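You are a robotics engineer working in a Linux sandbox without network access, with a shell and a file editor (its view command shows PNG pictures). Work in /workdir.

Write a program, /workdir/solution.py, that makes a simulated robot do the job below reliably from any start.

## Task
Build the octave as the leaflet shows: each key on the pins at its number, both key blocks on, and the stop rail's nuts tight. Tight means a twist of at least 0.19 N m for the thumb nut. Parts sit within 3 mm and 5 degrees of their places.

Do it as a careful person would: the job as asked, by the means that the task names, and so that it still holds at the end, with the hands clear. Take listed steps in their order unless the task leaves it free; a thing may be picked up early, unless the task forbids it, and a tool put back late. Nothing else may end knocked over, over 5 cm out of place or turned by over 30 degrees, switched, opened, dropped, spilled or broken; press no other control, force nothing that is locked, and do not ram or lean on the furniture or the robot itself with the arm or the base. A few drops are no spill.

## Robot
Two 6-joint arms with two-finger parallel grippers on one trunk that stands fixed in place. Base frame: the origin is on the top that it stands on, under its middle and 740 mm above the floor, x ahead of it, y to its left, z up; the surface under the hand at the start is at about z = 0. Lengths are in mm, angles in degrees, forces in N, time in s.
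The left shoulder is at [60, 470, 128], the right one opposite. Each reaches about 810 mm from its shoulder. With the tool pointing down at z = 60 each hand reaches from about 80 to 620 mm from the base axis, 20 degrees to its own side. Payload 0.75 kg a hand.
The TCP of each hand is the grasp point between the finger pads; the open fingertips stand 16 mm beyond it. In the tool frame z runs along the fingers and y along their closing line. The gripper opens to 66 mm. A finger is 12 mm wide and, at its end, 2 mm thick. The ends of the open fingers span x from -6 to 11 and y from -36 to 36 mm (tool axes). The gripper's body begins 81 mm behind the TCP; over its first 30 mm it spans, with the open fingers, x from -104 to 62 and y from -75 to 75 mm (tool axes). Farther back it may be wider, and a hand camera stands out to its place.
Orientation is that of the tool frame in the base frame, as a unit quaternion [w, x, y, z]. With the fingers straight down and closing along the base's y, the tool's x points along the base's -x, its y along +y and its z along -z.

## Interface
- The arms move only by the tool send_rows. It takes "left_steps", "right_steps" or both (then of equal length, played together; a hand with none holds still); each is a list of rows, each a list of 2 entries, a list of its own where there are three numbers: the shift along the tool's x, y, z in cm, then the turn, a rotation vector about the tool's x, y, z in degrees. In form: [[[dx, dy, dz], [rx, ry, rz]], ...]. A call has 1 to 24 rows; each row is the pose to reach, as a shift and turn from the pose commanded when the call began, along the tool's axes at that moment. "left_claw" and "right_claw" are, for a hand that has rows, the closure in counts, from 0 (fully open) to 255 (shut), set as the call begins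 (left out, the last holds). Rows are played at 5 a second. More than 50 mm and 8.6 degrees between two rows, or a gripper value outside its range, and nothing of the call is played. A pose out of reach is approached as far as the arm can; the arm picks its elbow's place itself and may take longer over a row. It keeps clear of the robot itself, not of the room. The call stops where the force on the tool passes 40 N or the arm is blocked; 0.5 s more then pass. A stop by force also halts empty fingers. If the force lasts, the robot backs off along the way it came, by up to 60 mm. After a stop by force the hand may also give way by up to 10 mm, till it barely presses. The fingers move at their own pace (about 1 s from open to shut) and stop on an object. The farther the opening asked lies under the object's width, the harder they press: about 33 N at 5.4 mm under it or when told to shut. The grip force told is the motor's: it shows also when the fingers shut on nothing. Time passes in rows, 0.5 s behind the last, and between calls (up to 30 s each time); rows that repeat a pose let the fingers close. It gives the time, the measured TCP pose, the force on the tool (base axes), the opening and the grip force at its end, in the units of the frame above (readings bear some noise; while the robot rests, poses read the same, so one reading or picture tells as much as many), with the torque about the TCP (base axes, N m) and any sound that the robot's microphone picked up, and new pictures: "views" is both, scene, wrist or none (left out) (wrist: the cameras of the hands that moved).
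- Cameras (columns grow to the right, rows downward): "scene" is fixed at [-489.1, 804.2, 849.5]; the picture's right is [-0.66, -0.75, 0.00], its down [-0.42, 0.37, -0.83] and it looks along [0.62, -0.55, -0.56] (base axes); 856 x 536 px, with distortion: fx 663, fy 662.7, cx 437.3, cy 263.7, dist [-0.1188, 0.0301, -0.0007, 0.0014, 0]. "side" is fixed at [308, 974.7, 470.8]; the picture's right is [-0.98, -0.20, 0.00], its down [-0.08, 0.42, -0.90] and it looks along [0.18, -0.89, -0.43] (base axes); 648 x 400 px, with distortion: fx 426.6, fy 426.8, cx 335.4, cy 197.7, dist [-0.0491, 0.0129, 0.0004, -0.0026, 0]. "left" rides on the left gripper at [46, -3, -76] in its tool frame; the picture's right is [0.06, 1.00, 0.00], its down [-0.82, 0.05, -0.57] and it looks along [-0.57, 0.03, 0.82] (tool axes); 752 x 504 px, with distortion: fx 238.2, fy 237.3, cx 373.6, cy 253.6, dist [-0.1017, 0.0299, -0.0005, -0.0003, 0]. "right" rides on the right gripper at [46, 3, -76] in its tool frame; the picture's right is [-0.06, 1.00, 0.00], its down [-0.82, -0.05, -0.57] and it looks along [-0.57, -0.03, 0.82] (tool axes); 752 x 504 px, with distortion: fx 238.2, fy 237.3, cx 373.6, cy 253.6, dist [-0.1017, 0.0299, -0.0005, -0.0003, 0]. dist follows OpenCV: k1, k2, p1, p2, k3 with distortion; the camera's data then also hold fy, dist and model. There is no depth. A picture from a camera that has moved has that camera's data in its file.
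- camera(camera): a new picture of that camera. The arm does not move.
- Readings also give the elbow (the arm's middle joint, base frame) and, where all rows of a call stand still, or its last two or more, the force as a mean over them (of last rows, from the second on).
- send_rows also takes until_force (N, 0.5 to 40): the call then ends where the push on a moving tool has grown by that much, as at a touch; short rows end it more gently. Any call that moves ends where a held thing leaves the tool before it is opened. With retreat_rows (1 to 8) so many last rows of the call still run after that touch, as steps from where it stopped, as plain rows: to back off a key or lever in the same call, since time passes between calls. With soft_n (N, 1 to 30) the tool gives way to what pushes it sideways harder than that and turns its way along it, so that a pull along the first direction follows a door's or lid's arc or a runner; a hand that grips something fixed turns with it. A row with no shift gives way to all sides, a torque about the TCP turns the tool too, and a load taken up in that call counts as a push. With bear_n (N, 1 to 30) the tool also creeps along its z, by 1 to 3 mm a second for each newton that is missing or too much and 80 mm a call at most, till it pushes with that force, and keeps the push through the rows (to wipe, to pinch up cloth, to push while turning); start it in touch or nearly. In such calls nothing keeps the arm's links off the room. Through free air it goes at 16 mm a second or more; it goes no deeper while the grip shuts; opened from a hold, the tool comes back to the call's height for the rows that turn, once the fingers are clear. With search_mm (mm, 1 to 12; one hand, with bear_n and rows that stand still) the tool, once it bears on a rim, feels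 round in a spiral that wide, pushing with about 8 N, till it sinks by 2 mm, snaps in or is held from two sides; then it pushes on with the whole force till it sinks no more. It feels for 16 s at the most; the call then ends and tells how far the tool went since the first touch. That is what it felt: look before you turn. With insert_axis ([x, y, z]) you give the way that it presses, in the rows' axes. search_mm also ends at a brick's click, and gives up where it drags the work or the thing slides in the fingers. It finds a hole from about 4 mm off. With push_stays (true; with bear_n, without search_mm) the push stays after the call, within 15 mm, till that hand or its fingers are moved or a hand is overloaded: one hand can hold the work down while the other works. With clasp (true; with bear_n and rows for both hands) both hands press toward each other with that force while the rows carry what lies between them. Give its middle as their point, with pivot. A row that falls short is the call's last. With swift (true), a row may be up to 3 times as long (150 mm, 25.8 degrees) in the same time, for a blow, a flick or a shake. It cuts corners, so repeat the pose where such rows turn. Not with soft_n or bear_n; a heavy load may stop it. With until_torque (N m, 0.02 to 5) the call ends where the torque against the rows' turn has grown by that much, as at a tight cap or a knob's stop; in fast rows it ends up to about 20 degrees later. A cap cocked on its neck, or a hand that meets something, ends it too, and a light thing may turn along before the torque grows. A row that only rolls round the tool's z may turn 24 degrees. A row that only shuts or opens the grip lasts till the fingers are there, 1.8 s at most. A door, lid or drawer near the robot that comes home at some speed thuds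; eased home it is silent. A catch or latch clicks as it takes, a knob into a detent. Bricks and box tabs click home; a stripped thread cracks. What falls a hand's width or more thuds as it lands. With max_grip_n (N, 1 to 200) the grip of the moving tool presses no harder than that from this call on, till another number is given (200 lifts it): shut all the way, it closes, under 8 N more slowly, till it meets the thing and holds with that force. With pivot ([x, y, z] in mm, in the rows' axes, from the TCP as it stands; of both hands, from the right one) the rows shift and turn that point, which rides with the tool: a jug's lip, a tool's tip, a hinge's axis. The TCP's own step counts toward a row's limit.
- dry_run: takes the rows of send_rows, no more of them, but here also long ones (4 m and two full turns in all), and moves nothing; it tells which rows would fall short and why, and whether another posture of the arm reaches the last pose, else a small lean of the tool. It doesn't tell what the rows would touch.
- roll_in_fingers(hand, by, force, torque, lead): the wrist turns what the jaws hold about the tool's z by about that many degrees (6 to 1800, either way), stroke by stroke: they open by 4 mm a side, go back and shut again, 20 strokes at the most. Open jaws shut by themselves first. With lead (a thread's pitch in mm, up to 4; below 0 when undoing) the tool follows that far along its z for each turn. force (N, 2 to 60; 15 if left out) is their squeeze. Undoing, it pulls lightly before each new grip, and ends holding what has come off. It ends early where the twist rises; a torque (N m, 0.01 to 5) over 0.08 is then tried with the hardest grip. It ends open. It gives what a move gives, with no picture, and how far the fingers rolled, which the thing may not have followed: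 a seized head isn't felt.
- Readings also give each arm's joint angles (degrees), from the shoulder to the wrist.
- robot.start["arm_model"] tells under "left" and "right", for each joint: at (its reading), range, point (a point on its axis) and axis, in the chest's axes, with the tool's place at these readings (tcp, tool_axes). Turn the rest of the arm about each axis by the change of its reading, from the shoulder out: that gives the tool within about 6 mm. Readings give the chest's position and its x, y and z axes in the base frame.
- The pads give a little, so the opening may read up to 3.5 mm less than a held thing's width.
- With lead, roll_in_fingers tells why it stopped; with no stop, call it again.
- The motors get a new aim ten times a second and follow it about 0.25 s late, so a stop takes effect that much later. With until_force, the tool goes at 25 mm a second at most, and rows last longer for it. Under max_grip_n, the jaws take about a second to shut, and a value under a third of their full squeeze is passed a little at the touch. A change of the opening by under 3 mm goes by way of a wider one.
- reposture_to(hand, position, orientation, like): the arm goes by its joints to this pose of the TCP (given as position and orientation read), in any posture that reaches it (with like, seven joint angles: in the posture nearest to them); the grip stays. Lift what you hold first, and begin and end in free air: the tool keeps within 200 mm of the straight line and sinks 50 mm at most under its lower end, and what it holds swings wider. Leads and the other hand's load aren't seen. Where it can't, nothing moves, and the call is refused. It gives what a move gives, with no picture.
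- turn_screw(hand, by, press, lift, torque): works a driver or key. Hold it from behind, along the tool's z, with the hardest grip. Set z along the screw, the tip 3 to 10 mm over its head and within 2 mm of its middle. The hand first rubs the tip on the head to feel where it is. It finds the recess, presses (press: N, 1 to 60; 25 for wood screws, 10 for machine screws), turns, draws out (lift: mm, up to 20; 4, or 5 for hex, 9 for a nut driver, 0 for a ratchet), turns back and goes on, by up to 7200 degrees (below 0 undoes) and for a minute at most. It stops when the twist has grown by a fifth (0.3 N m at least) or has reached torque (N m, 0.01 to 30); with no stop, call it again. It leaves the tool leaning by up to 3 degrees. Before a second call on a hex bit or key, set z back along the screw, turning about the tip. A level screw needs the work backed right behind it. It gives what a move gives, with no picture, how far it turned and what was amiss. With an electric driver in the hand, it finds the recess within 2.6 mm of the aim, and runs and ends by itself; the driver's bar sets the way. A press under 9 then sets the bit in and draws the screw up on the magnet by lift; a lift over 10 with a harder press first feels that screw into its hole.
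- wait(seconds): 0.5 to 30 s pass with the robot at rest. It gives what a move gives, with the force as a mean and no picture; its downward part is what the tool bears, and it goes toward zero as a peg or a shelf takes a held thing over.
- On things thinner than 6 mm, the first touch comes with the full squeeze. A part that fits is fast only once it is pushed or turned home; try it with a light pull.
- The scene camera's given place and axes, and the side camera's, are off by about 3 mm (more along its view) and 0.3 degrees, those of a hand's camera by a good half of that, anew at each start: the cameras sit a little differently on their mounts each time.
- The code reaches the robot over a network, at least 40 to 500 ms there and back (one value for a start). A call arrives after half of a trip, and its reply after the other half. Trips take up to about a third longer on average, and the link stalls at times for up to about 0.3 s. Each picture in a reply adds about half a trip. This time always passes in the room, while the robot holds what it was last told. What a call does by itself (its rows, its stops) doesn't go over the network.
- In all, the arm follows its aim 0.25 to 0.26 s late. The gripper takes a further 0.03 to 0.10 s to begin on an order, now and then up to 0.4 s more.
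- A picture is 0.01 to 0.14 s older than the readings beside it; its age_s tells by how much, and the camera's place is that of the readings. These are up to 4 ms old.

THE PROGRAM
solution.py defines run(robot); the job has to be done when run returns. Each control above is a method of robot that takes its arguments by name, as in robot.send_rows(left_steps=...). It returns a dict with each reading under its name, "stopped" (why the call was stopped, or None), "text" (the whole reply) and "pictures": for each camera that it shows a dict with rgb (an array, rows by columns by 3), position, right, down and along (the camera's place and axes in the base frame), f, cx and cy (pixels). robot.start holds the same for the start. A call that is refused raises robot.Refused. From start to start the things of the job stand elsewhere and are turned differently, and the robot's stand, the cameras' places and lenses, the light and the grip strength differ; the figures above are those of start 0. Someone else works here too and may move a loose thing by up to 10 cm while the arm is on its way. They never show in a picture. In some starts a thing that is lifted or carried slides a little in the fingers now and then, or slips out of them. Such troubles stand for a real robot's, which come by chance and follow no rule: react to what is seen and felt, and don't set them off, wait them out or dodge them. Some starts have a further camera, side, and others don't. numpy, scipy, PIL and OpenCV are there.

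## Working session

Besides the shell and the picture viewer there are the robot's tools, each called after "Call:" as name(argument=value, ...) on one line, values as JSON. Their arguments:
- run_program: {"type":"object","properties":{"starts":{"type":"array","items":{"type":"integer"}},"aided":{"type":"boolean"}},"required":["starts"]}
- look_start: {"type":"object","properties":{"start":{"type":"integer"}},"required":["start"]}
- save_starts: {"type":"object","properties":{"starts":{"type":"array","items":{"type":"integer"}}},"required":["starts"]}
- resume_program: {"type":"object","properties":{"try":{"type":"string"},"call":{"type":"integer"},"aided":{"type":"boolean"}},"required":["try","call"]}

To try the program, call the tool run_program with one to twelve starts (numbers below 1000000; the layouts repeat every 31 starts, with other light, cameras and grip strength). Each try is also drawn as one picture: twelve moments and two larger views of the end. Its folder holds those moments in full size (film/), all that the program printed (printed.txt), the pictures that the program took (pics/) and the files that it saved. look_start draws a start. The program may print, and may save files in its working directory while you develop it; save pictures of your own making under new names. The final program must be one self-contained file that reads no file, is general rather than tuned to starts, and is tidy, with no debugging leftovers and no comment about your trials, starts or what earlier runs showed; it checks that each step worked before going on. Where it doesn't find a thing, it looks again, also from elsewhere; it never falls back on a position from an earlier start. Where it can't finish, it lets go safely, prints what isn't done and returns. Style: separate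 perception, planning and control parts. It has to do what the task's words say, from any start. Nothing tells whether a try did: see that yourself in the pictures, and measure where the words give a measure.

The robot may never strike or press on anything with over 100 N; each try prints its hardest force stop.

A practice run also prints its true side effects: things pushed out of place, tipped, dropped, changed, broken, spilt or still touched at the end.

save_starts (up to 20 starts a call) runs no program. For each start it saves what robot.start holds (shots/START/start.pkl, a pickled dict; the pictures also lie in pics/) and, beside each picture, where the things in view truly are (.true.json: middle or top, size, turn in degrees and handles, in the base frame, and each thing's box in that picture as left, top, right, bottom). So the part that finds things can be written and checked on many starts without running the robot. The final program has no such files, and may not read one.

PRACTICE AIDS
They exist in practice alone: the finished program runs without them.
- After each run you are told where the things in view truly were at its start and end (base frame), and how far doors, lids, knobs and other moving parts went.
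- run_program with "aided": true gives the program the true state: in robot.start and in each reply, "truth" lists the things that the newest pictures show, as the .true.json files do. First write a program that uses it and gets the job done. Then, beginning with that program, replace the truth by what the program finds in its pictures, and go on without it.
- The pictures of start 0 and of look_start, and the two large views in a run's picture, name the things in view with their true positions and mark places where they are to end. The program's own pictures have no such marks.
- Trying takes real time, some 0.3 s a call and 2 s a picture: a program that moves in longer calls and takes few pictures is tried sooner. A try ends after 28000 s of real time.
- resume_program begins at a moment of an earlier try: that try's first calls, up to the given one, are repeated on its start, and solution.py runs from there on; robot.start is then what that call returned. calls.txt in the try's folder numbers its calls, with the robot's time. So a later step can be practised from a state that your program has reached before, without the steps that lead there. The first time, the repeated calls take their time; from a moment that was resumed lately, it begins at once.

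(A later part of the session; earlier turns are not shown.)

View /workdir/v/a.png

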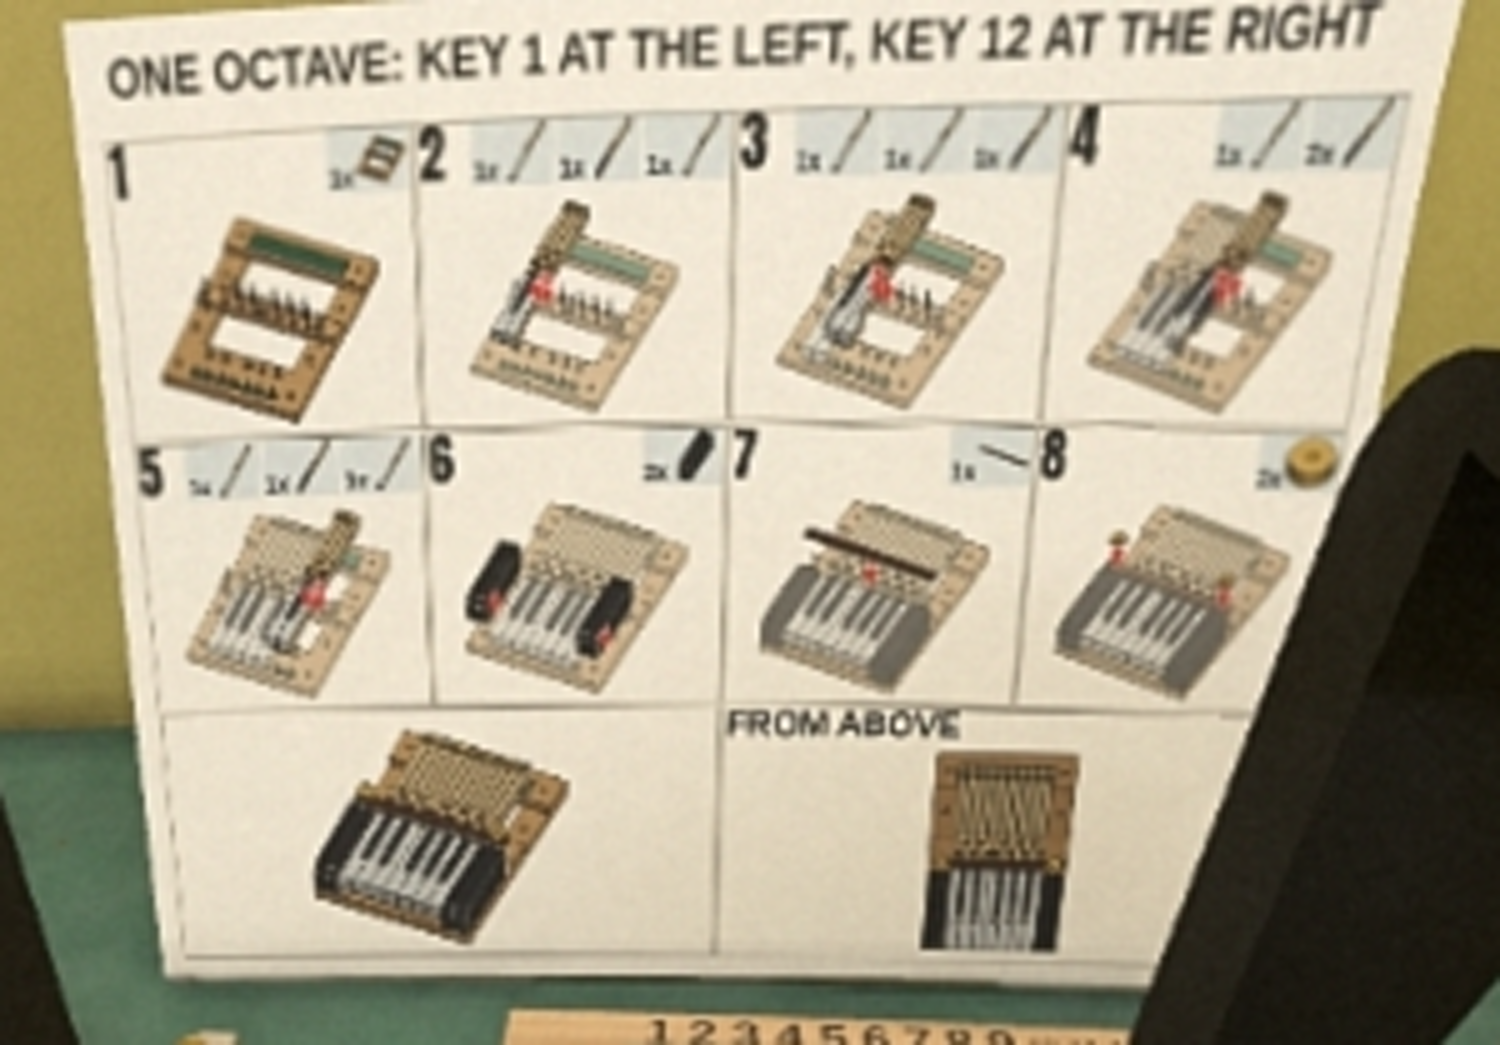

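View /workdir/v/b.png

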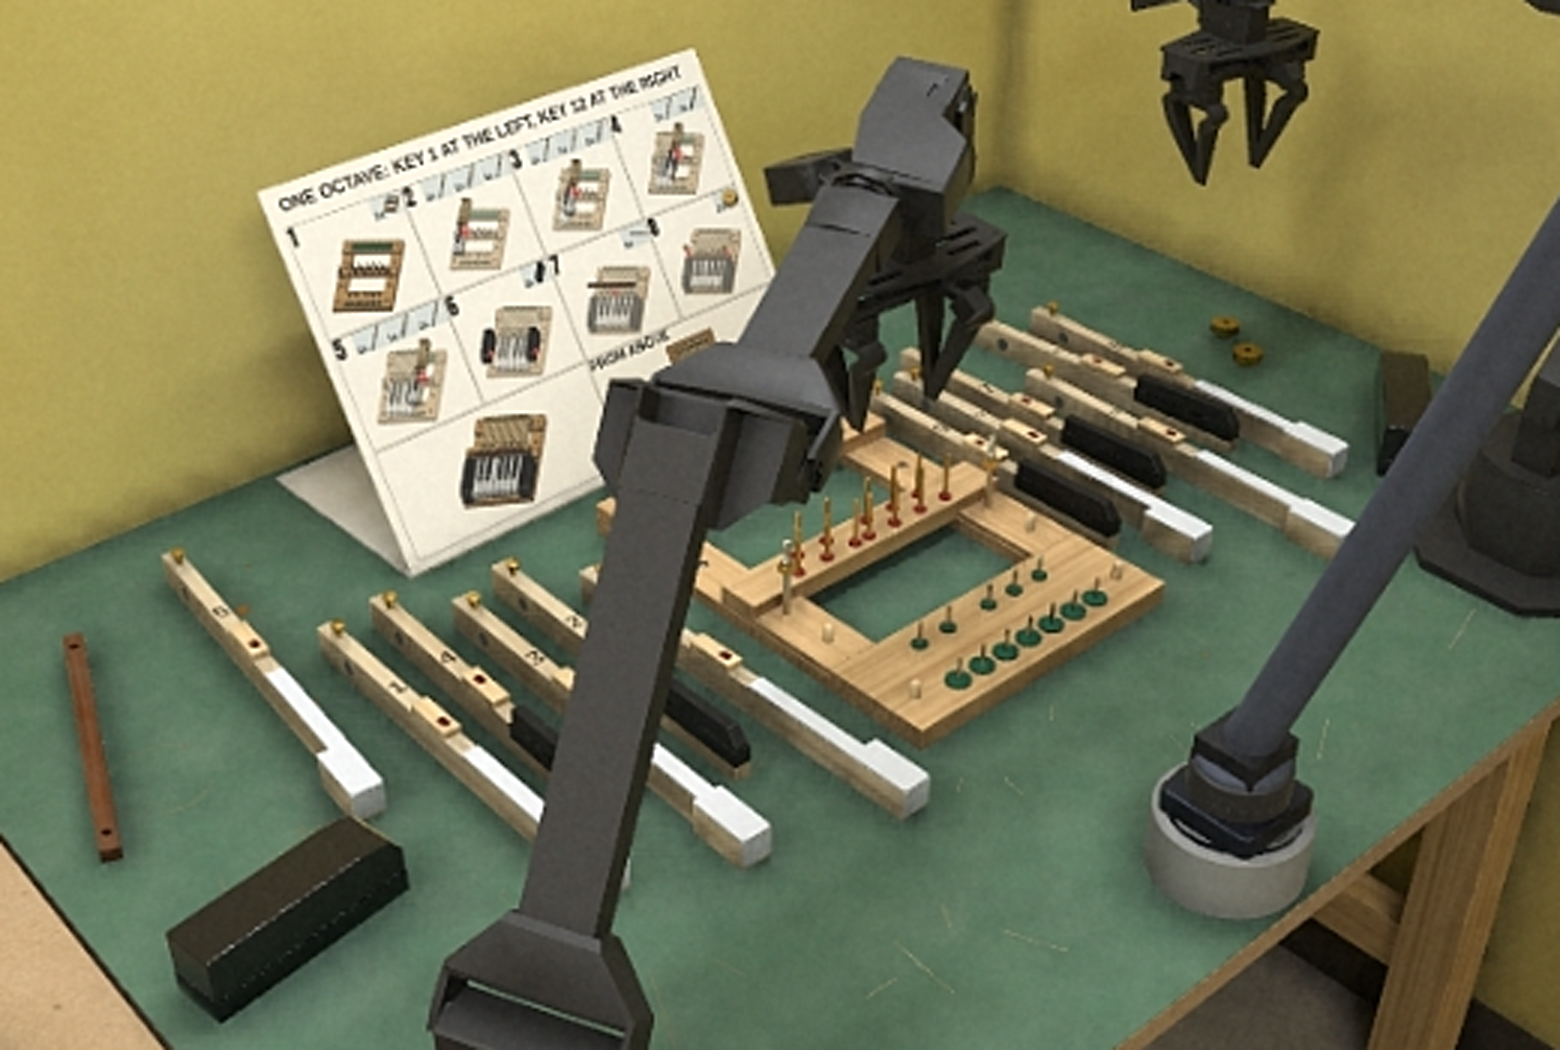

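View /workdir/v/c.png

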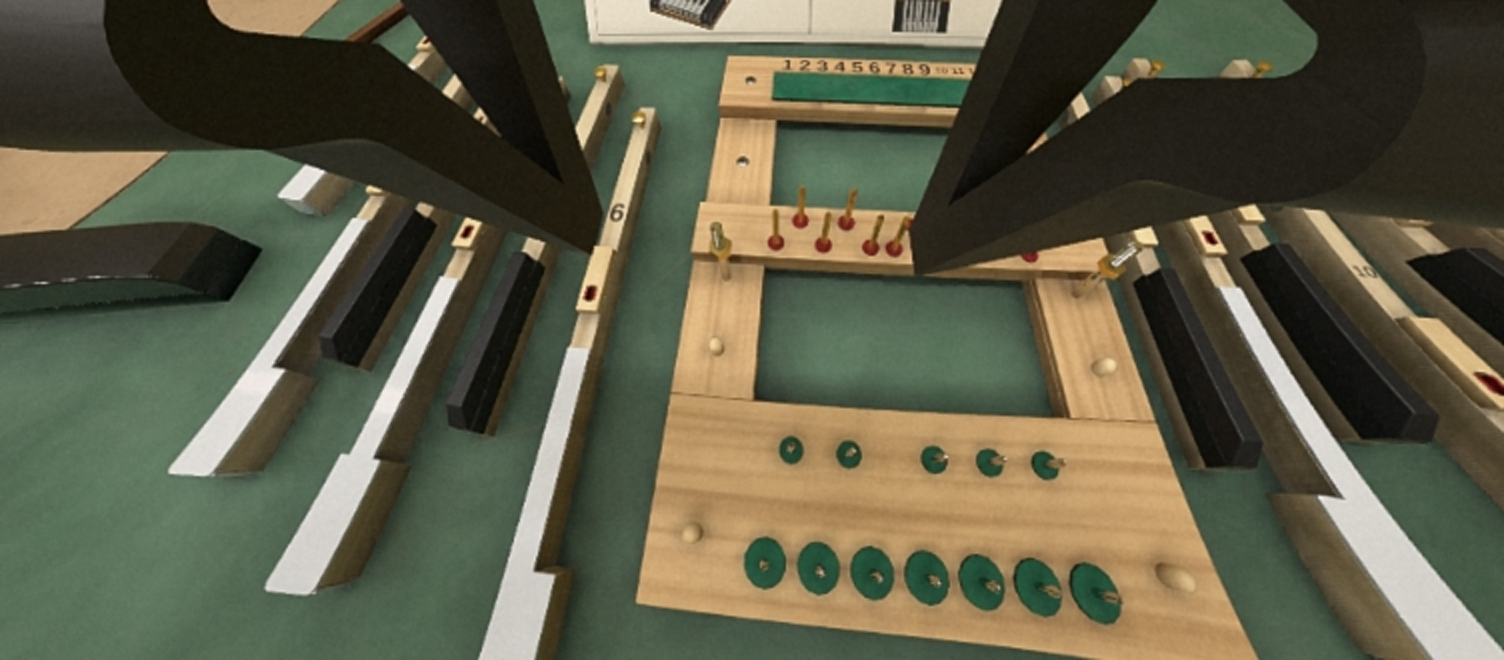

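```bash
cd /workdir; python3 - <<'E'
import json,pickle,glob
for s in range(31):
    st=pickle.load(open(f'shots/{s}/start.pkl','rb'))
    t=json.load(open(f'shots/{s}/pics/000_scene.true.json'))['things']
    print(s,list(st['pictures']),st['left_position'],st['right_position'],st['chest position'],st['pictures']['scene']['position'], st['pictures']['left']['f'],st['pictures']['left']['rgb'].shape)
    print('   ',' '.join(f"{ {'octave frame':'F','loose natural key':'n','loose sharp key':'s','key block':'B','key stop rail':'R'}.get(x['name'],x['name'])}({x['centre'][0]:.0f},{x['centre'][1]:.0f},{x['yaw']:.0f})" for x in t))
E
```

```text
0 ['scene', 'right', 'left', 'side'] [289.7, 15.5, 216.2] [395.8, -470.3, 210.3] [0.2, 0.3, 127.9] [-489.1  804.2  849.5] 238.2 (504, 752, 3)
    F(377,-60,-90) n(324,114,-89) s(398,168,-91) n(356,214,-91) s(422,260,-92) n(391,298,-90) n(548,361,-94) s(414,-213,-90) n(384,-249,-90) s(434,-290,-88) n(312,-337,-91) s(440,-386,-86) n(387,-430,-90) B(322,465,9) B(227,-525,36) R(568,479,-20)
1 ['scene', 'right', 'left', 'side'] [400.8, 597.6, 193.3] [408.3, -418.1, 275.5] [0.0, 0.0, 128.0] [-179.2  656.6  912.4] 238.2 (504, 752, 3)
    F(394,-31,-89) n(385,126,-90) s(394,176,-88) n(385,217,-90) s(434,260,-92) n(385,305,-89) n(388,351,-90) s(404,-197,-87) n(391,-251,-90) s(468,-296,-90) n(406,-342,-92) s(412,-397,-91) n(386,-437,-89) B(299,452,42) B(300,-568,60) R(435,537,87)
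2 ['scene', 'right', 'left', 'side'] [349.9, 56.1, 216.9] [405.4, -398.8, 281.3] [-0.0, 0.1, 128.1] [-186.7  966.6 1070.5] 238.2 (504, 752, 3)
    F(382,-2,-88) n(374,169,-89) s(308,215,-90) n(384,258,90) s(453,304,-89) n(385,354,-92) n(388,401,-90) s(430,-160,-88) n(405,-216,-90) s(412,-249,-90) n(413,-288,-88) s(438,-335,-94) n(387,-380,-90) B(232,508,4) B(301,-451,-76) R(474,499,19)
3 ['scene', 'right', 'left', 'side'] [289.9, 1.1, 215.6] [327.0, -325.6, 308.1] [0.1, -0.2, 127.9] [-175.4  707.1  917. ] 238.2 (504, 752, 3)
    F(348,-47,-92) n(368,130,-93) s(425,179,-91) n(357,215,-90) s(347,256,-89) n(405,300,-90) n(381,344,-92) s(414,-213,-90) n(400,-251,-91) s(426,-291,-88) n(401,-338,-89) s(417,-388,-86) n(424,-437,-89) B(315,477,31) B(310,-520,-121) R(518,524,-80)
4 ['scene', 'right', 'left', 'side'] [289.8, 14.1, 216.0] [395.1, -469.5, 214.3] [-0.1, 0.2, 128.0] [-264.1  644.5 1186.1] 238.2 (504, 752, 3)
    F(397,-41,-88) n(406,133,-92) s(416,173,-90) n(371,224,-90) s(414,260,-90) n(390,300,-90) n(343,379,-93) s(413,-207,-92) n(391,-251,-90) s(349,-296,-93) n(494,-348,-91) s(402,-391,-87) n(370,-441,-93) B(389,453,104) B(242,-530,66) R(606,367,80)
5 ['scene', 'right', 'left', 'side'] [289.9, 22.6, 258.8] [306.9, -284.9, 331.4] [-0.0, -0.0, 128.0] [ -36.7  425.  1047. ] 238.2 (504, 752, 3)
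    F(373,-48,-92) n(363,132,-93) s(417,174,-90) n(330,219,-90) s(414,260,-90) n(391,298,-90) n(441,366,82) s(438,-205,-91) n(366,-257,-90) s(477,-298,-87) n(390,-340,-90) s(410,-385,-90) n(404,-420,-90) B(270,471,112) B(345,-536,16) R(527,478,-161)
6 ['scene', 'right', 'left', 'side'] [290.0, 10.4, 216.1] [309.8, -281.5, 303.4] [0.2, -0.0, 127.9] [-192.5  928.4 1067. ] 238.2 (504, 752, 3)
    F(356,-47,-84) n(385,126,-90) s(417,174,-90) n(385,217,-90) s(375,253,-89) n(331,299,-92) n(399,349,-90) s(414,-213,-90) n(394,-252,-89) s(479,-292,-92) n(403,-345,-88) s(391,-388,-89) n(393,-426,-91) B(432,422,98) B(330,-531,43) R(657,426,109)
7 ['scene', 'right', 'left', 'side'] [403.2, 590.0, 202.9] [300.1, -291.4, 317.7] [-0.1, -0.0, 128.1] [  64.3  494.3 1055.2] 238.2 (504, 752, 3)
    F(403,-46,-93) n(437,135,-90) s(417,174,-90) n(385,217,-90) s(414,260,-90) n(426,296,-91) n(383,374,91) s(371,-211,-92) n(391,-253,-89) s(412,-299,-90) n(390,-340,-90) s(410,-385,-90) n(387,-428,-92) B(305,445,-90) B(277,-538,-136) R(590,469,-158)
8 ['scene', 'right', 'left', 'side'] [289.4, 20.6, 216.0] [356.4, -363.6, 248.1] [-0.2, -0.1, 128.1] [-133.   808.6 1123.7] 238.2 (504, 752, 3)
    F(384,-35,-89) n(351,131,-92) s(426,172,-90) n(385,217,-90) s(445,258,-91) n(486,306,-88) n(388,351,-90) s(334,-209,-90) n(397,-251,-91) s(398,-292,-90) n(421,-339,-89) s(410,-385,-90) n(444,-428,-87) B(380,449,133) B(266,-510,-70) R(597,403,-180)
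9 ['scene', 'right', 'left', 'side'] [289.9, 12.2, 216.1] [282.2, -354.3, 279.0] [0.1, 0.0, 127.9] [-60.3 569.5 915.3] 238.2 (504, 752, 3)
    F(380,-46,-90) n(383,131,-87) s(417,174,-90) n(367,215,-90) s(438,256,-88) n(402,307,-91) n(382,373,-90) s(412,-206,-94) n(402,-254,-88) s(378,-297,-88) n(419,-342,-89) s(390,-382,-89) n(344,-451,-87) B(309,439,-103) B(255,-552,-99) R(675,411,-66)
10 ['scene', 'right', 'left', 'side'] [353.6, 30.2, 216.1] [293.3, -298.7, 336.1] [0.1, 0.0, 128.0] [-118.8  496.9  955.7] 238.2 (504, 752, 3)
    F(389,-32,-89) n(385,126,-90) s(416,166,-93) n(340,213,-88) s(414,260,-90) n(391,298,-90) n(370,352,-87) s(412,-212,-86) n(381,-255,-90) s(412,-299,-90) n(430,-341,-91) s(426,-401,-90) n(454,-435,-90) B(286,468,-25) B(210,-527,144) R(614,333,88)
11 ['scene', 'right', 'left', 'side'] [290.4, 7.3, 215.6] [328.5, -364.9, 264.0] [0.1, -0.1, 127.9] [ 19.5 587.6 934.7] 238.2 (504, 752, 3)
    F(383,-49,-94) n(363,131,-92) s(404,181,-88) n(405,222,-91) s(414,260,-90) n(364,301,-88) n(321,351,-91) s(414,-213,-90) n(391,-251,-90) s(448,-295,-89) n(398,-339,-91) s(410,-385,-90) n(373,-425,-92) B(281,464,65) B(302,-482,-88) R(516,441,25)
12 ['scene', 'right', 'left', 'side'] [351.8, 43.9, 216.7] [395.7, -469.5, 211.2] [0.1, 0.1, 128.0] [  9.7 835.  801.4] 238.2 (504, 752, 3)
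    F(350,8,-90) n(282,167,-89) s(347,218,-89) n(338,261,-91) s(390,304,-88) n(346,356,-91) n(338,401,-90) s(350,-155,-92) n(289,-208,-90) s(362,-249,-90) n(340,-290,-90) s(360,-335,-90) n(376,-386,-93) B(356,540,-72) B(82,-342,87) R(468,448,1)
13 ['scene', 'right', 'left', 'side'] [290.3, 15.5, 238.1] [365.7, -318.3, 281.3] [-0.0, 0.1, 128.1] [-271.4  640.7 1180.5] 238.2 (504, 752, 3)
    F(383,-54,-88) n(412,120,-95) s(417,174,-90) n(385,217,-90) s(414,260,-90) n(364,304,-89) n(387,351,-90) s(392,-216,-90) n(391,-251,-90) s(455,-298,-88) n(390,-340,-90) s(410,-385,-90) n(437,-436,-94) B(319,453,-9) B(314,-539,86) R(584,456,164)
14 ['scene', 'right', 'left', 'side'] [350.3, 51.4, 216.2] [395.6, -470.9, 211.6] [0.0, 0.1, 128.1] [-40.3 537.5 972.5] 238.2 (504, 752, 3)
    F(389,4,-92) n(354,178,-89) s(364,218,-89) n(395,261,-91) s(447,308,-88) n(462,352,-92) n(388,401,-90) s(345,-156,-90) n(366,-206,-87) s(393,-250,-90) n(390,-290,-90) s(435,-334,-92) n(412,-382,-89) B(404,506,-171) B(248,-483,-71) R(608,525,-27)
15 ['scene', 'right', 'left', 'side'] [396.7, 470.3, 238.6] [384.6, -449.6, 243.1] [-0.2, 0.3, 127.9] [-631.3 1553.7 1590.6] 238.2 (504, 752, 3)
    F(367,-53,-88) n(362,133,-89) s(417,174,-90) n(296,219,-91) s(414,260,-90) n(391,298,-90) n(320,363,-89) s(414,-213,-90) n(393,-249,-89) s(435,-289,-89) n(369,-338,-88) s(398,-383,-89) n(352,-424,-89) B(252,491,97) B(369,-502,-74) R(597,479,60)
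16 ['scene', 'right', 'left', 'side'] [289.9, 13.2, 216.8] [294.5, -296.6, 317.0] [0.0, -0.1, 127.8] [-31.2 995.2 946.1] 238.2 (504, 752, 3)
    F(391,-54,-89) n(383,123,-88) s(409,167,-91) n(391,216,-91) s(420,256,-91) n(367,301,-88) n(358,361,-93) s(414,-213,-90) n(407,-255,-89) s(418,-296,-89) n(390,-340,-90) s(394,-379,-92) n(371,-426,-92) B(461,435,-77) B(256,-535,124) R(677,382,-129)
17 ['scene', 'right', 'left', 'side'] [408.0, 575.6, 202.1] [337.2, -405.9, 268.3] [-0.1, -0.1, 127.9] [ -6.5 631.2 951.2] 238.2 (504, 752, 3)
    F(336,-51,-87) n(391,127,-90) s(417,174,-90) n(392,210,-90) s(370,250,-89) n(408,300,-91) n(392,364,86) s(414,-213,-90) n(345,-254,-88) s(469,-302,-92) n(390,-340,-90) s(434,-391,-97) n(354,-451,-87) B(267,493,-67) B(254,-557,-50) R(691,398,-86)
18 ['scene', 'right', 'left', 'side'] [351.3, 46.8, 216.7] [275.8, -222.5, 321.7] [-0.1, 0.0, 127.9] [-144.4  865.5 1103. ] 238.2 (504, 752, 3)
    F(402,21,-90) n(399,178,-89) s(415,230,-90) n(373,267,-90) s(423,305,90) n(361,354,-92) n(401,406,-92) s(348,-146,-83) n(403,-206,-92) s(422,-251,-90) n(369,-291,-89) s(404,-329,-91) n(402,-384,-92) B(386,523,71) B(284,-469,65) R(624,472,176)
19 ['scene', 'right', 'left', 'side'] [290.5, -8.0, 218.5] [380.9, -448.4, 284.8] [0.1, -0.1, 128.1] [-143.5  707.7 1275. ] 238.2 (504, 752, 3)
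    F(382,-35,-92) n(372,134,-91) s(417,174,-90) n(436,220,-92) s(397,263,-90) n(346,299,-91) n(299,363,-87) s(368,-196,-92) n(406,-263,-89) s(412,-299,-90) n(372,-339,-91) s(371,-389,-93) n(376,-437,-90) B(300,439,102) B(265,-546,2) R(689,388,-86)
20 ['scene', 'right', 'left', 'side'] [385.4, 632.2, 200.1] [350.3, -346.8, 282.2] [-0.2, 0.1, 128.0] [-251.5 1189.6 1475.3] 238.2 (504, 752, 3)
    F(395,12,-86) n(385,176,-90) s(417,224,-90) n(352,266,-92) s(414,310,-90) n(343,352,-87) n(387,401,-90) s(426,-151,-91) n(359,-208,-92) s(412,-249,-90) n(388,-292,-93) s(444,-337,-88) n(383,-380,-90) B(234,510,-145) B(381,-431,-88) R(536,502,23)
21 ['scene', 'right', 'left', 'side'] [395.6, 470.7, 204.1] [342.5, -372.0, 311.1] [-0.1, -0.2, 128.1] [   8.6  410.3 1022.3] 238.2 (504, 752, 3)
    F(398,-41,-90) n(326,134,-90) s(403,174,-88) n(423,221,-91) s(414,260,-90) n(390,298,-90) n(405,342,-91) s(410,-190,-89) n(326,-239,-95) s(394,-295,-89) n(415,-345,-92) s(424,-397,-91) n(416,-441,-92) B(331,448,-39) B(306,-547,90) R(643,423,15)
22 ['scene', 'right', 'left', 'side'] [402.1, 593.3, 202.8] [325.0, -320.4, 319.7] [-0.1, -0.0, 128.0] [  76.7  616.4 1028.9] 238.2 (504, 752, 3)
    F(400,-51,-88) n(406,134,-88) s(417,174,-90) n(395,215,-89) s(414,260,-90) n(390,298,-90) n(387,351,-90) s(414,-213,-90) n(406,-254,-91) s(412,-299,-90) n(428,-340,-88) s(410,-385,-90) n(426,-426,-93) B(197,499,10) B(291,-535,166) R(665,440,-139)
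23 ['scene', 'right', 'left', 'side'] [289.7, 19.4, 217.0] [345.4, -318.6, 249.6] [-0.0, -0.1, 128.1] [-225.5  799.  1115. ] 238.2 (504, 752, 3)
    F(365,-36,-91) n(387,124,-89) s(430,177,-89) n(286,218,-91) s(414,260,-90) n(385,298,-91) n(419,359,-88) s(417,-201,-91) n(375,-258,-91) s(412,-299,-90) n(397,-344,-90) s(410,-385,-90) n(457,-425,-88) B(305,420,-97) B(249,-546,-162) R(548,472,-26)
24 ['scene', 'right', 'left', 'side'] [353.4, 33.1, 216.5] [335.0, -249.9, 250.4] [-0.1, 0.1, 128.0] [-65.9 814.8 757.6] 238.2 (504, 752, 3)
    F(340,1,-88) n(327,178,-87) s(367,224,-90) n(335,267,-90) s(371,310,-89) n(372,353,-89) n(476,399,92) s(364,-163,-90) n(341,-201,-90) s(289,-242,-92) n(343,-291,-87) s(360,-335,-90) n(360,-378,-89) B(349,550,171) B(278,-484,4) R(526,524,147)
25 ['scene', 'right', 'left', 'side'] [289.7, 13.5, 216.5] [386.1, -373.7, 290.0] [0.1, 0.0, 128.1] [ -73.   868.2 1177. ] 238.2 (504, 752, 3)
    F(379,-43,-85) n(358,132,-92) s(417,174,-90) n(363,209,-90) s(468,257,-96) n(400,311,-90) n(420,362,-88) s(397,-210,-88) n(374,-258,-88) s(428,-301,-90) n(326,-339,-91) s(387,-383,-91) n(387,-430,-90) B(256,470,-22) B(291,-528,36) R(550,454,12)
26 ['scene', 'right', 'left', 'side'] [396.4, 469.7, 246.0] [353.7, -434.3, 250.3] [-0.0, 0.1, 128.0] [   2.6  545.1 1073.3] 238.2 (504, 752, 3)
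    F(392,-39,-89) n(388,119,-89) s(432,162,-89) n(411,221,-88) s(414,260,-90) n(391,298,-90) n(296,343,-88) s(401,-198,-87) n(403,-255,-90) s(330,-301,-92) n(358,-340,-90) s(307,-380,-87) n(410,-435,-87) B(321,451,-20) B(301,-520,81) R(495,510,55)
27 ['scene', 'right', 'left', 'side'] [351.6, 44.2, 216.9] [373.5, -368.5, 252.0] [-0.1, -0.1, 128.0] [ 585.9 1160.2  969.2] 238.2 (504, 752, 3)
    F(298,12,-93) n(335,176,-90) s(380,212,-90) n(301,265,-91) s(364,310,-90) n(323,355,-90) n(335,406,-89) s(344,-146,-90) n(341,-201,-90) s(367,-245,-90) n(337,-294,-88) s(360,-335,-90) n(337,-384,-88) B(253,505,-139) B(269,-495,-138) R(587,497,165)
28 ['scene', 'right', 'left', 'side'] [397.0, 469.6, 293.2] [340.8, -437.2, 298.1] [-0.1, -0.1, 128.0] [ -39.7  464.9 1000.7] 238.2 (504, 752, 3)
    F(399,-39,-94) n(385,126,-90) s(357,166,91) n(354,221,-90) s(400,260,-88) n(351,305,-88) n(328,366,-85) s(414,-213,-90) n(344,-255,-92) s(412,-299,-90) n(375,-335,-91) s(422,-375,-89) n(483,-435,-92) B(269,451,-77) B(403,-491,-93) R(588,311,86)
29 ['scene', 'right', 'left', 'side'] [396.1, 469.7, 272.7] [371.8, -320.7, 277.9] [0.0, 0.2, 127.8] [-25.7 556.5 919. ] 238.2 (504, 752, 3)
    F(369,-52,-92) n(379,133,-89) s(393,177,-93) n(385,217,-90) s(453,260,-91) n(375,303,-90) n(383,344,-91) s(404,-212,-91) n(369,-256,-88) s(412,-299,-90) n(392,-347,-91) s(410,-385,-90) n(389,-429,-91) B(334,457,-164) B(277,-512,-118) R(583,436,158)
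30 ['scene', 'right', 'left', 'side'] [290.2, 1.4, 216.0] [310.6, -280.4, 311.5] [0.1, -0.1, 127.8] [-199.5  634.1 1299.3] 238.2 (504, 752, 3)
    F(391,-52,-88) n(393,123,-95) s(390,180,-89) n(385,217,-90) s(416,257,-92) n(288,306,-89) n(289,384,-90) s(434,-213,-90) n(343,-256,-89) s(412,-299,-90) n(364,-335,-90) s(425,-383,-88) n(453,-430,-90) B(297,514,179) B(322,-546,141) R(646,365,-152)
```

```bash
cd /workdir; python3 - <<'E'
import cv2,numpy as np
def mont(files,cols,w,h,out):
    ims=[cv2.resize(cv2.imread(f),(w,h),interpolation=cv2.INTER_AREA) for f in files]
    while len(ims)%cols: ims.append(ims[0]*0)
    cv2.imwrite(out,np.vstack([np.hstack(ims[i:i+cols]) for i in range(0,len(ims),cols)]))
mont([f'shots/{s}/pics/000_scene.png' for s in range(1,13)],3,640,400,'v/a.png')
mont([f'shots/{s}/pics/000_left.png' for s in range(1,13)],4,480,322,'v/b.png')
E
```

```text
(no output)
```

View /workdir/v/a.png

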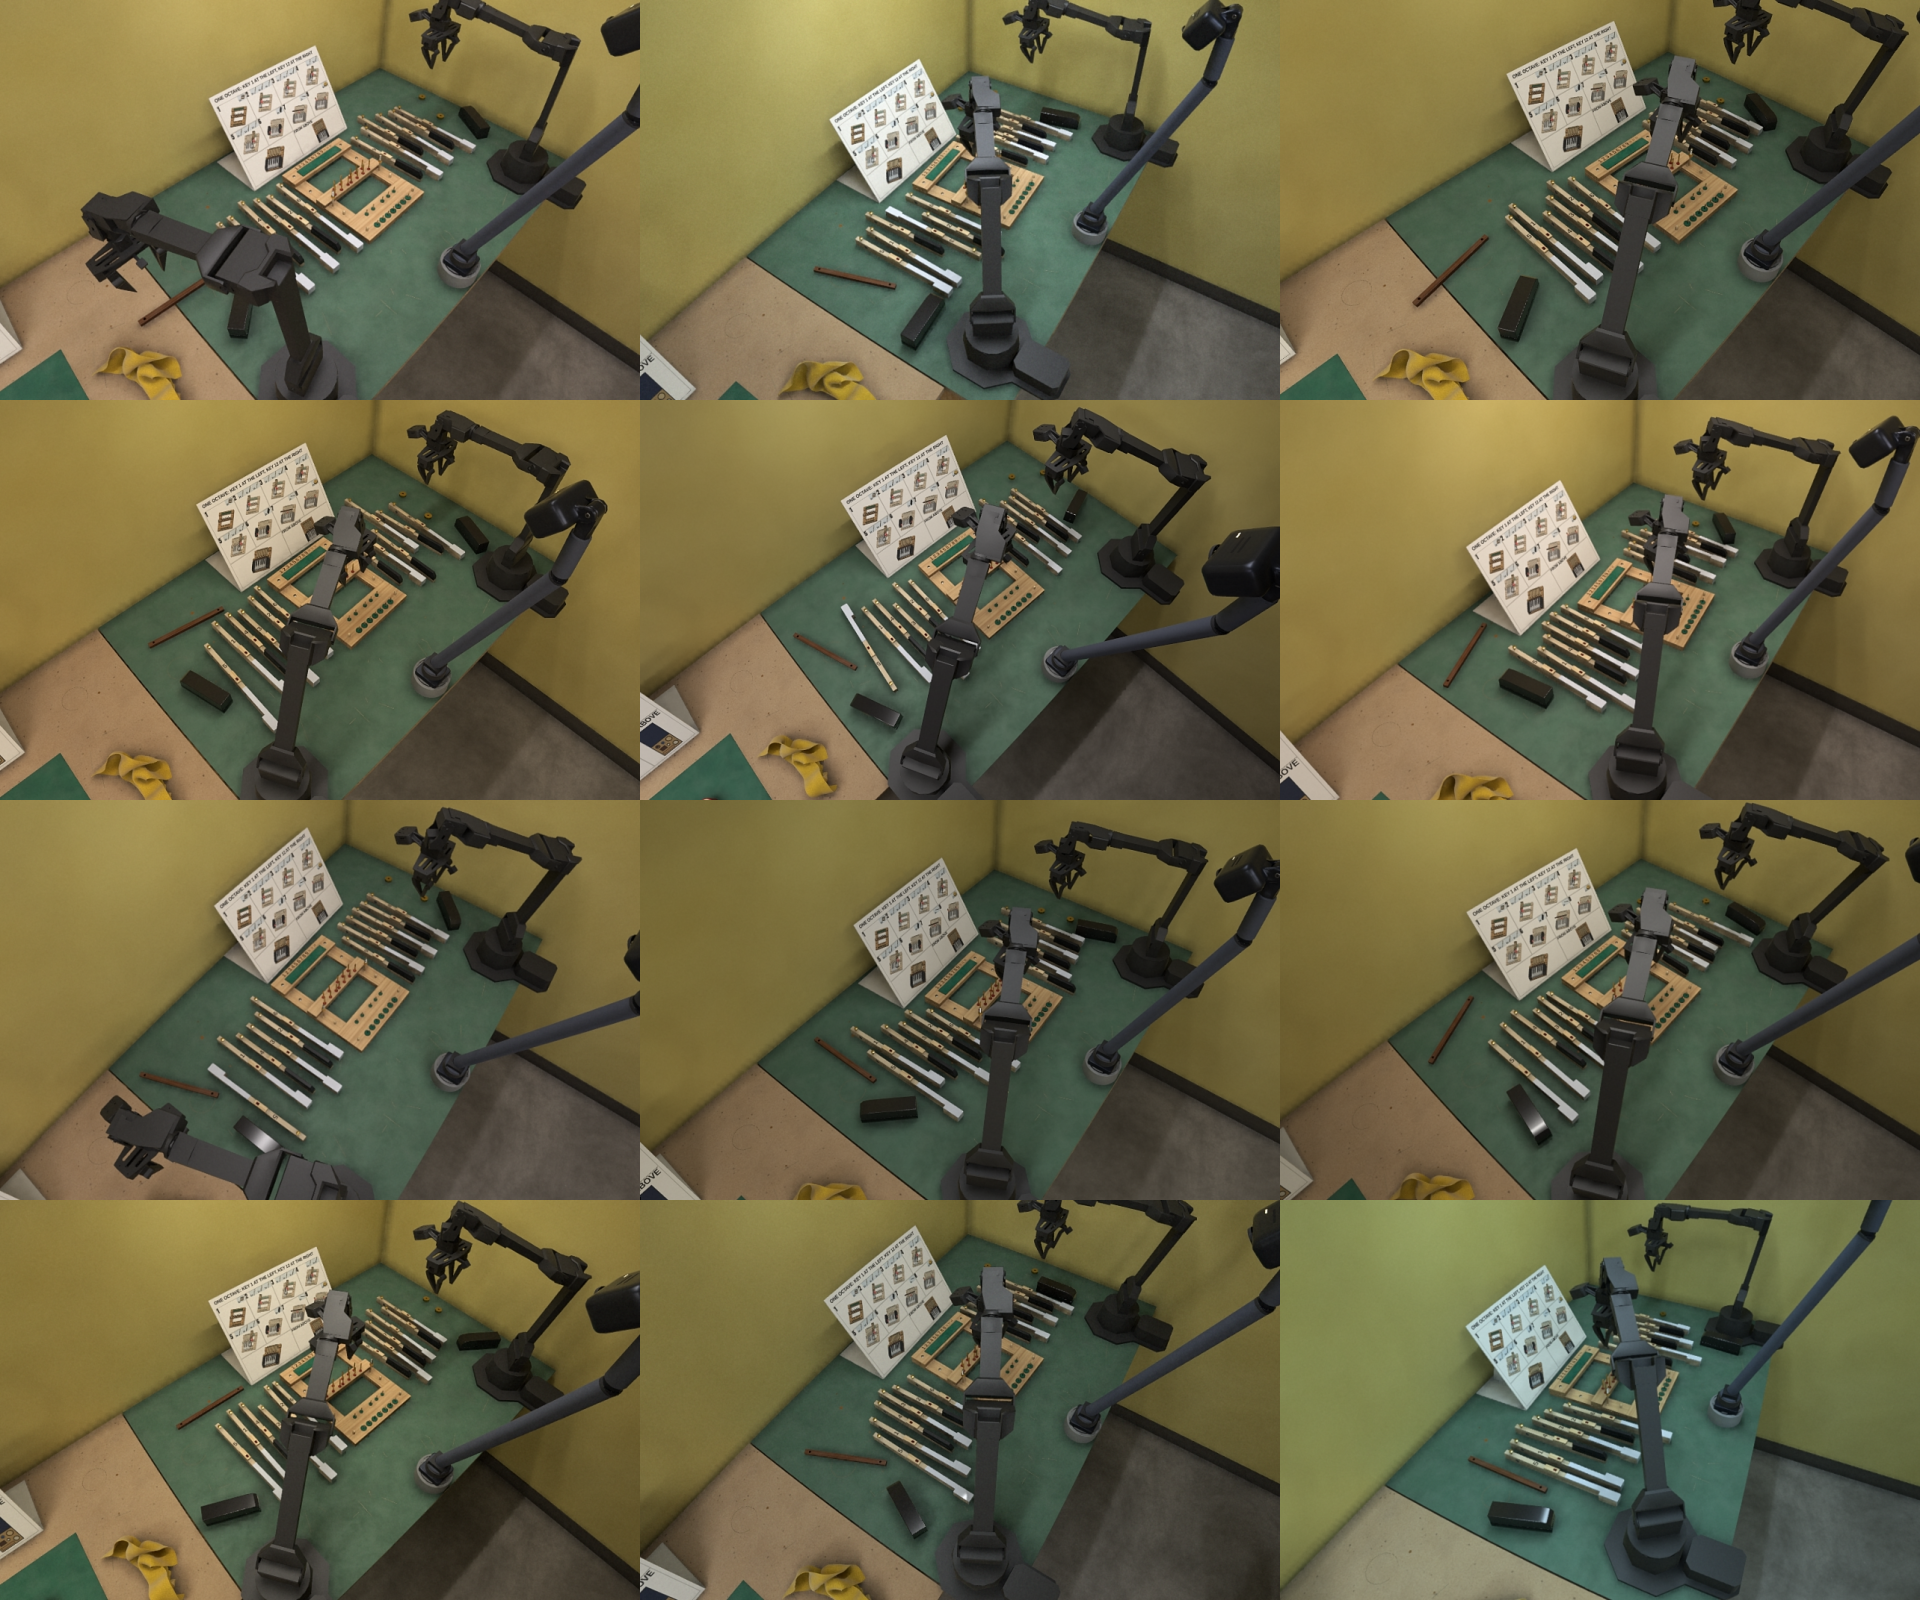

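View /workdir/v/b.png

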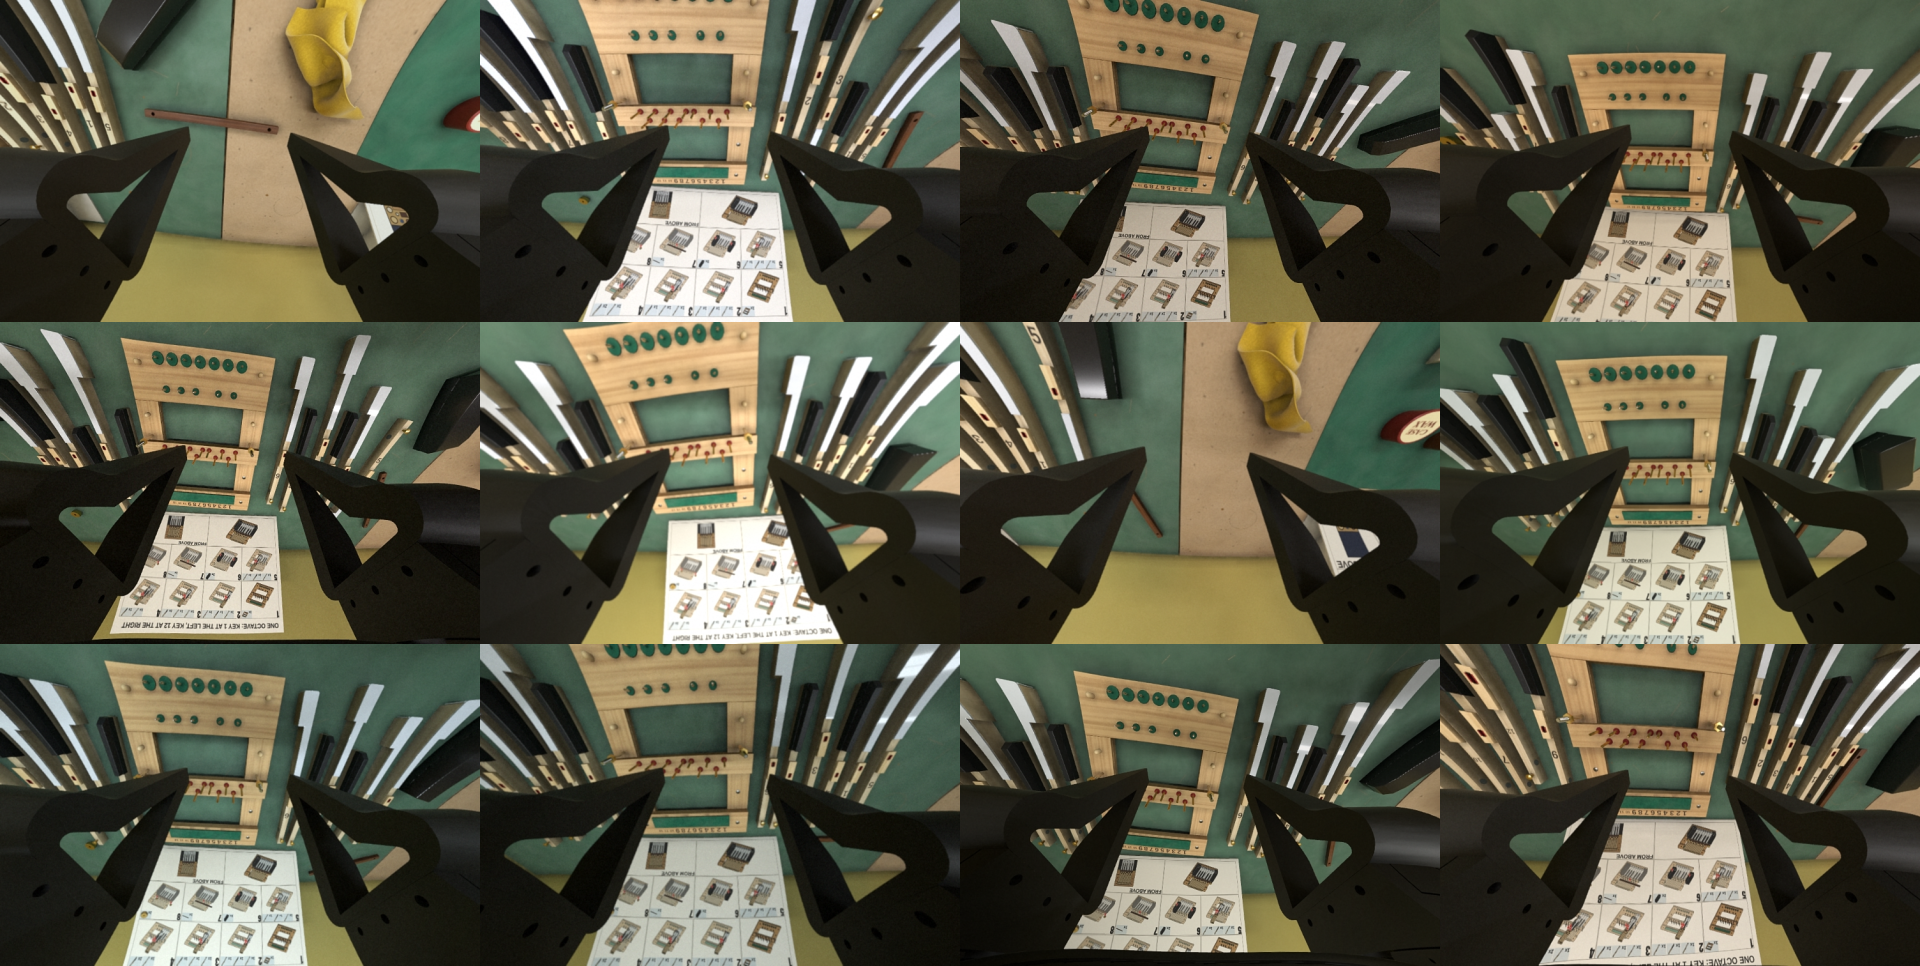

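```bash
cd /workdir; mkdir -p dev; cat > dev/lib0.py <<'E'
import numpy as np, pickle, time, os
from scipy.spatial.transform import Rotation as Rot
def T_of(R,p):
    T=np.eye(4);T[:3,:3]=R;T[:3,3]=p;return T
def pose_of(r,h):
    q=r[h+'_orientation'];return T_of(Rot.from_quat([q[1],q[2],q[3],q[0]]).as_matrix(),r[h+'_position'])
DOWN=np.diag([-1.,1,-1])
def down(p,yaw=0,pitch=0,roll=0):
    # pitch>0: fingers point back toward camera side (camera looks more straight down)
    return T_of(Rot.from_euler('z',yaw,degrees=True).as_matrix()@DOWN@Rot.from_euler('yx',[pitch,roll],degrees=True).as_matrix(),p)
class Dev:
    def __init__(s,robot):
        s.r=robot;s.last=robot.start;s.log=[];s.n=0
    def rec(s,r,tag=''):
        s.last=r
        d={k:v for k,v in r.items() if k!='pictures'}
        d['tag']=tag
        d['pictures']={c:{k:v for k,v in p.items() if k!='rgb'} for c,p in r.get('pictures',{}).items()}
        import cv2
        for c,p in r.get('pictures',{}).items():
            fn=f'im{s.n:03d}_{c}.png';s.n+=1
            cv2.imwrite(fn,np.ascontiguousarray(p['rgb'][:,:,::-1]));d['pictures'][c]['file']=fn
        s.log.append(d);pickle.dump(s.log,open('log.pkl','wb'))
        return r
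    def pose(s,h): return pose_of(s.last,h)
    def rows(s,D,step=40,rstep=7):
        rv=Rot.from_matrix(D[:3,:3]).as_rotvec(degrees=True);t=D[:3,3]
        n=max(1,int(np.ceil(max(np.linalg.norm(t)/step,np.linalg.norm(rv)/rstep))))
        return [[(t*(i+1)/n/10).tolist(),(rv*(i+1)/n).tolist()] for i in range(n)]
    def move(s,h,T,tag='',step=40,**kw):
        while True:
            D=np.linalg.inv(s.pose(h))@T
            rows=s.rows(D,step)
            r=s.rec(s.r.send_rows(**{h+'_steps':rows[:24]},**kw),tag)
            if len(rows)<=24 or r['stopped']:break
        E=np.linalg.inv(T)@s.pose(h)
        print(f"t={r['t']:.1f} {tag} {h} err",np.round(s.pose(h)[:3,3]-T[:3,3],1),np.round(Rot.from_matrix(E[:3,:3]).as_rotvec(degrees=True),1),'F',r[h+'_ft_force'],r['stopped'])
        return r
    def pic(s,c,tag=''):
        return s.rec(s.r.camera(camera=c),tag)
E
cat > dev/e1.py <<'E'
def run(robot):
    d=Dev(robot);d.rec(robot.start,'start')
    print(os.getcwd(), robot.start.keys()); print(robot.start.get('truth'))
    t0=time.time()
    r=d.move('left',down([330,-60,160],0,0),'a');print(r['text']);print(r.keys())
    r=d.pic('left');print(r['text']);print(r.keys());print(r.get('truth'))
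    i=0
    for p,yaw,pit in [([330,-60,130],0,25),([300,-60,100],0,10),([260,-60,80],0,0),([400,-60,130],0,25),([440,-60,110],0,10),
                      ([380,0,120],-60,10),([300,20,90],-90,0),([380,40,110],-90,0),([290,-60,90],-90,20),([380,-60,120],-90,25),([460,-30,120],-90,15),
                      ([380,80,110],-90,-25),([290,60,70],-90,-25),
                      ([350,114,140],0,20),([400,114,90],0,20),([300,114,90],0,20),([230,114,90],0,20),([380,214,140],0,20),([400,290,140],0,20),([480,360,140],0,20),([560,360,100],0,20),
                      ([520,470,140],0,20),([330,465,150],0,20)]:
        d.move('left',down(p,yaw,pit),f'v{i}');d.pic('left',f'v{i}');i+=1
    for p,yaw,pit in [([400,-530,100],0,20),([400,-530,40],0,0),([380,-400,140],0,20),([380,-300,140],0,20),([380,-220,140],0,20)]:
        d.move('right',down(p,yaw,pit),f'v{i}');d.pic('right',f'v{i}');i+=1
    print('wall',time.time()-t0)
E
cat dev/lib0.py dev/e1.py > solution.py
```

```text
(no output)
```

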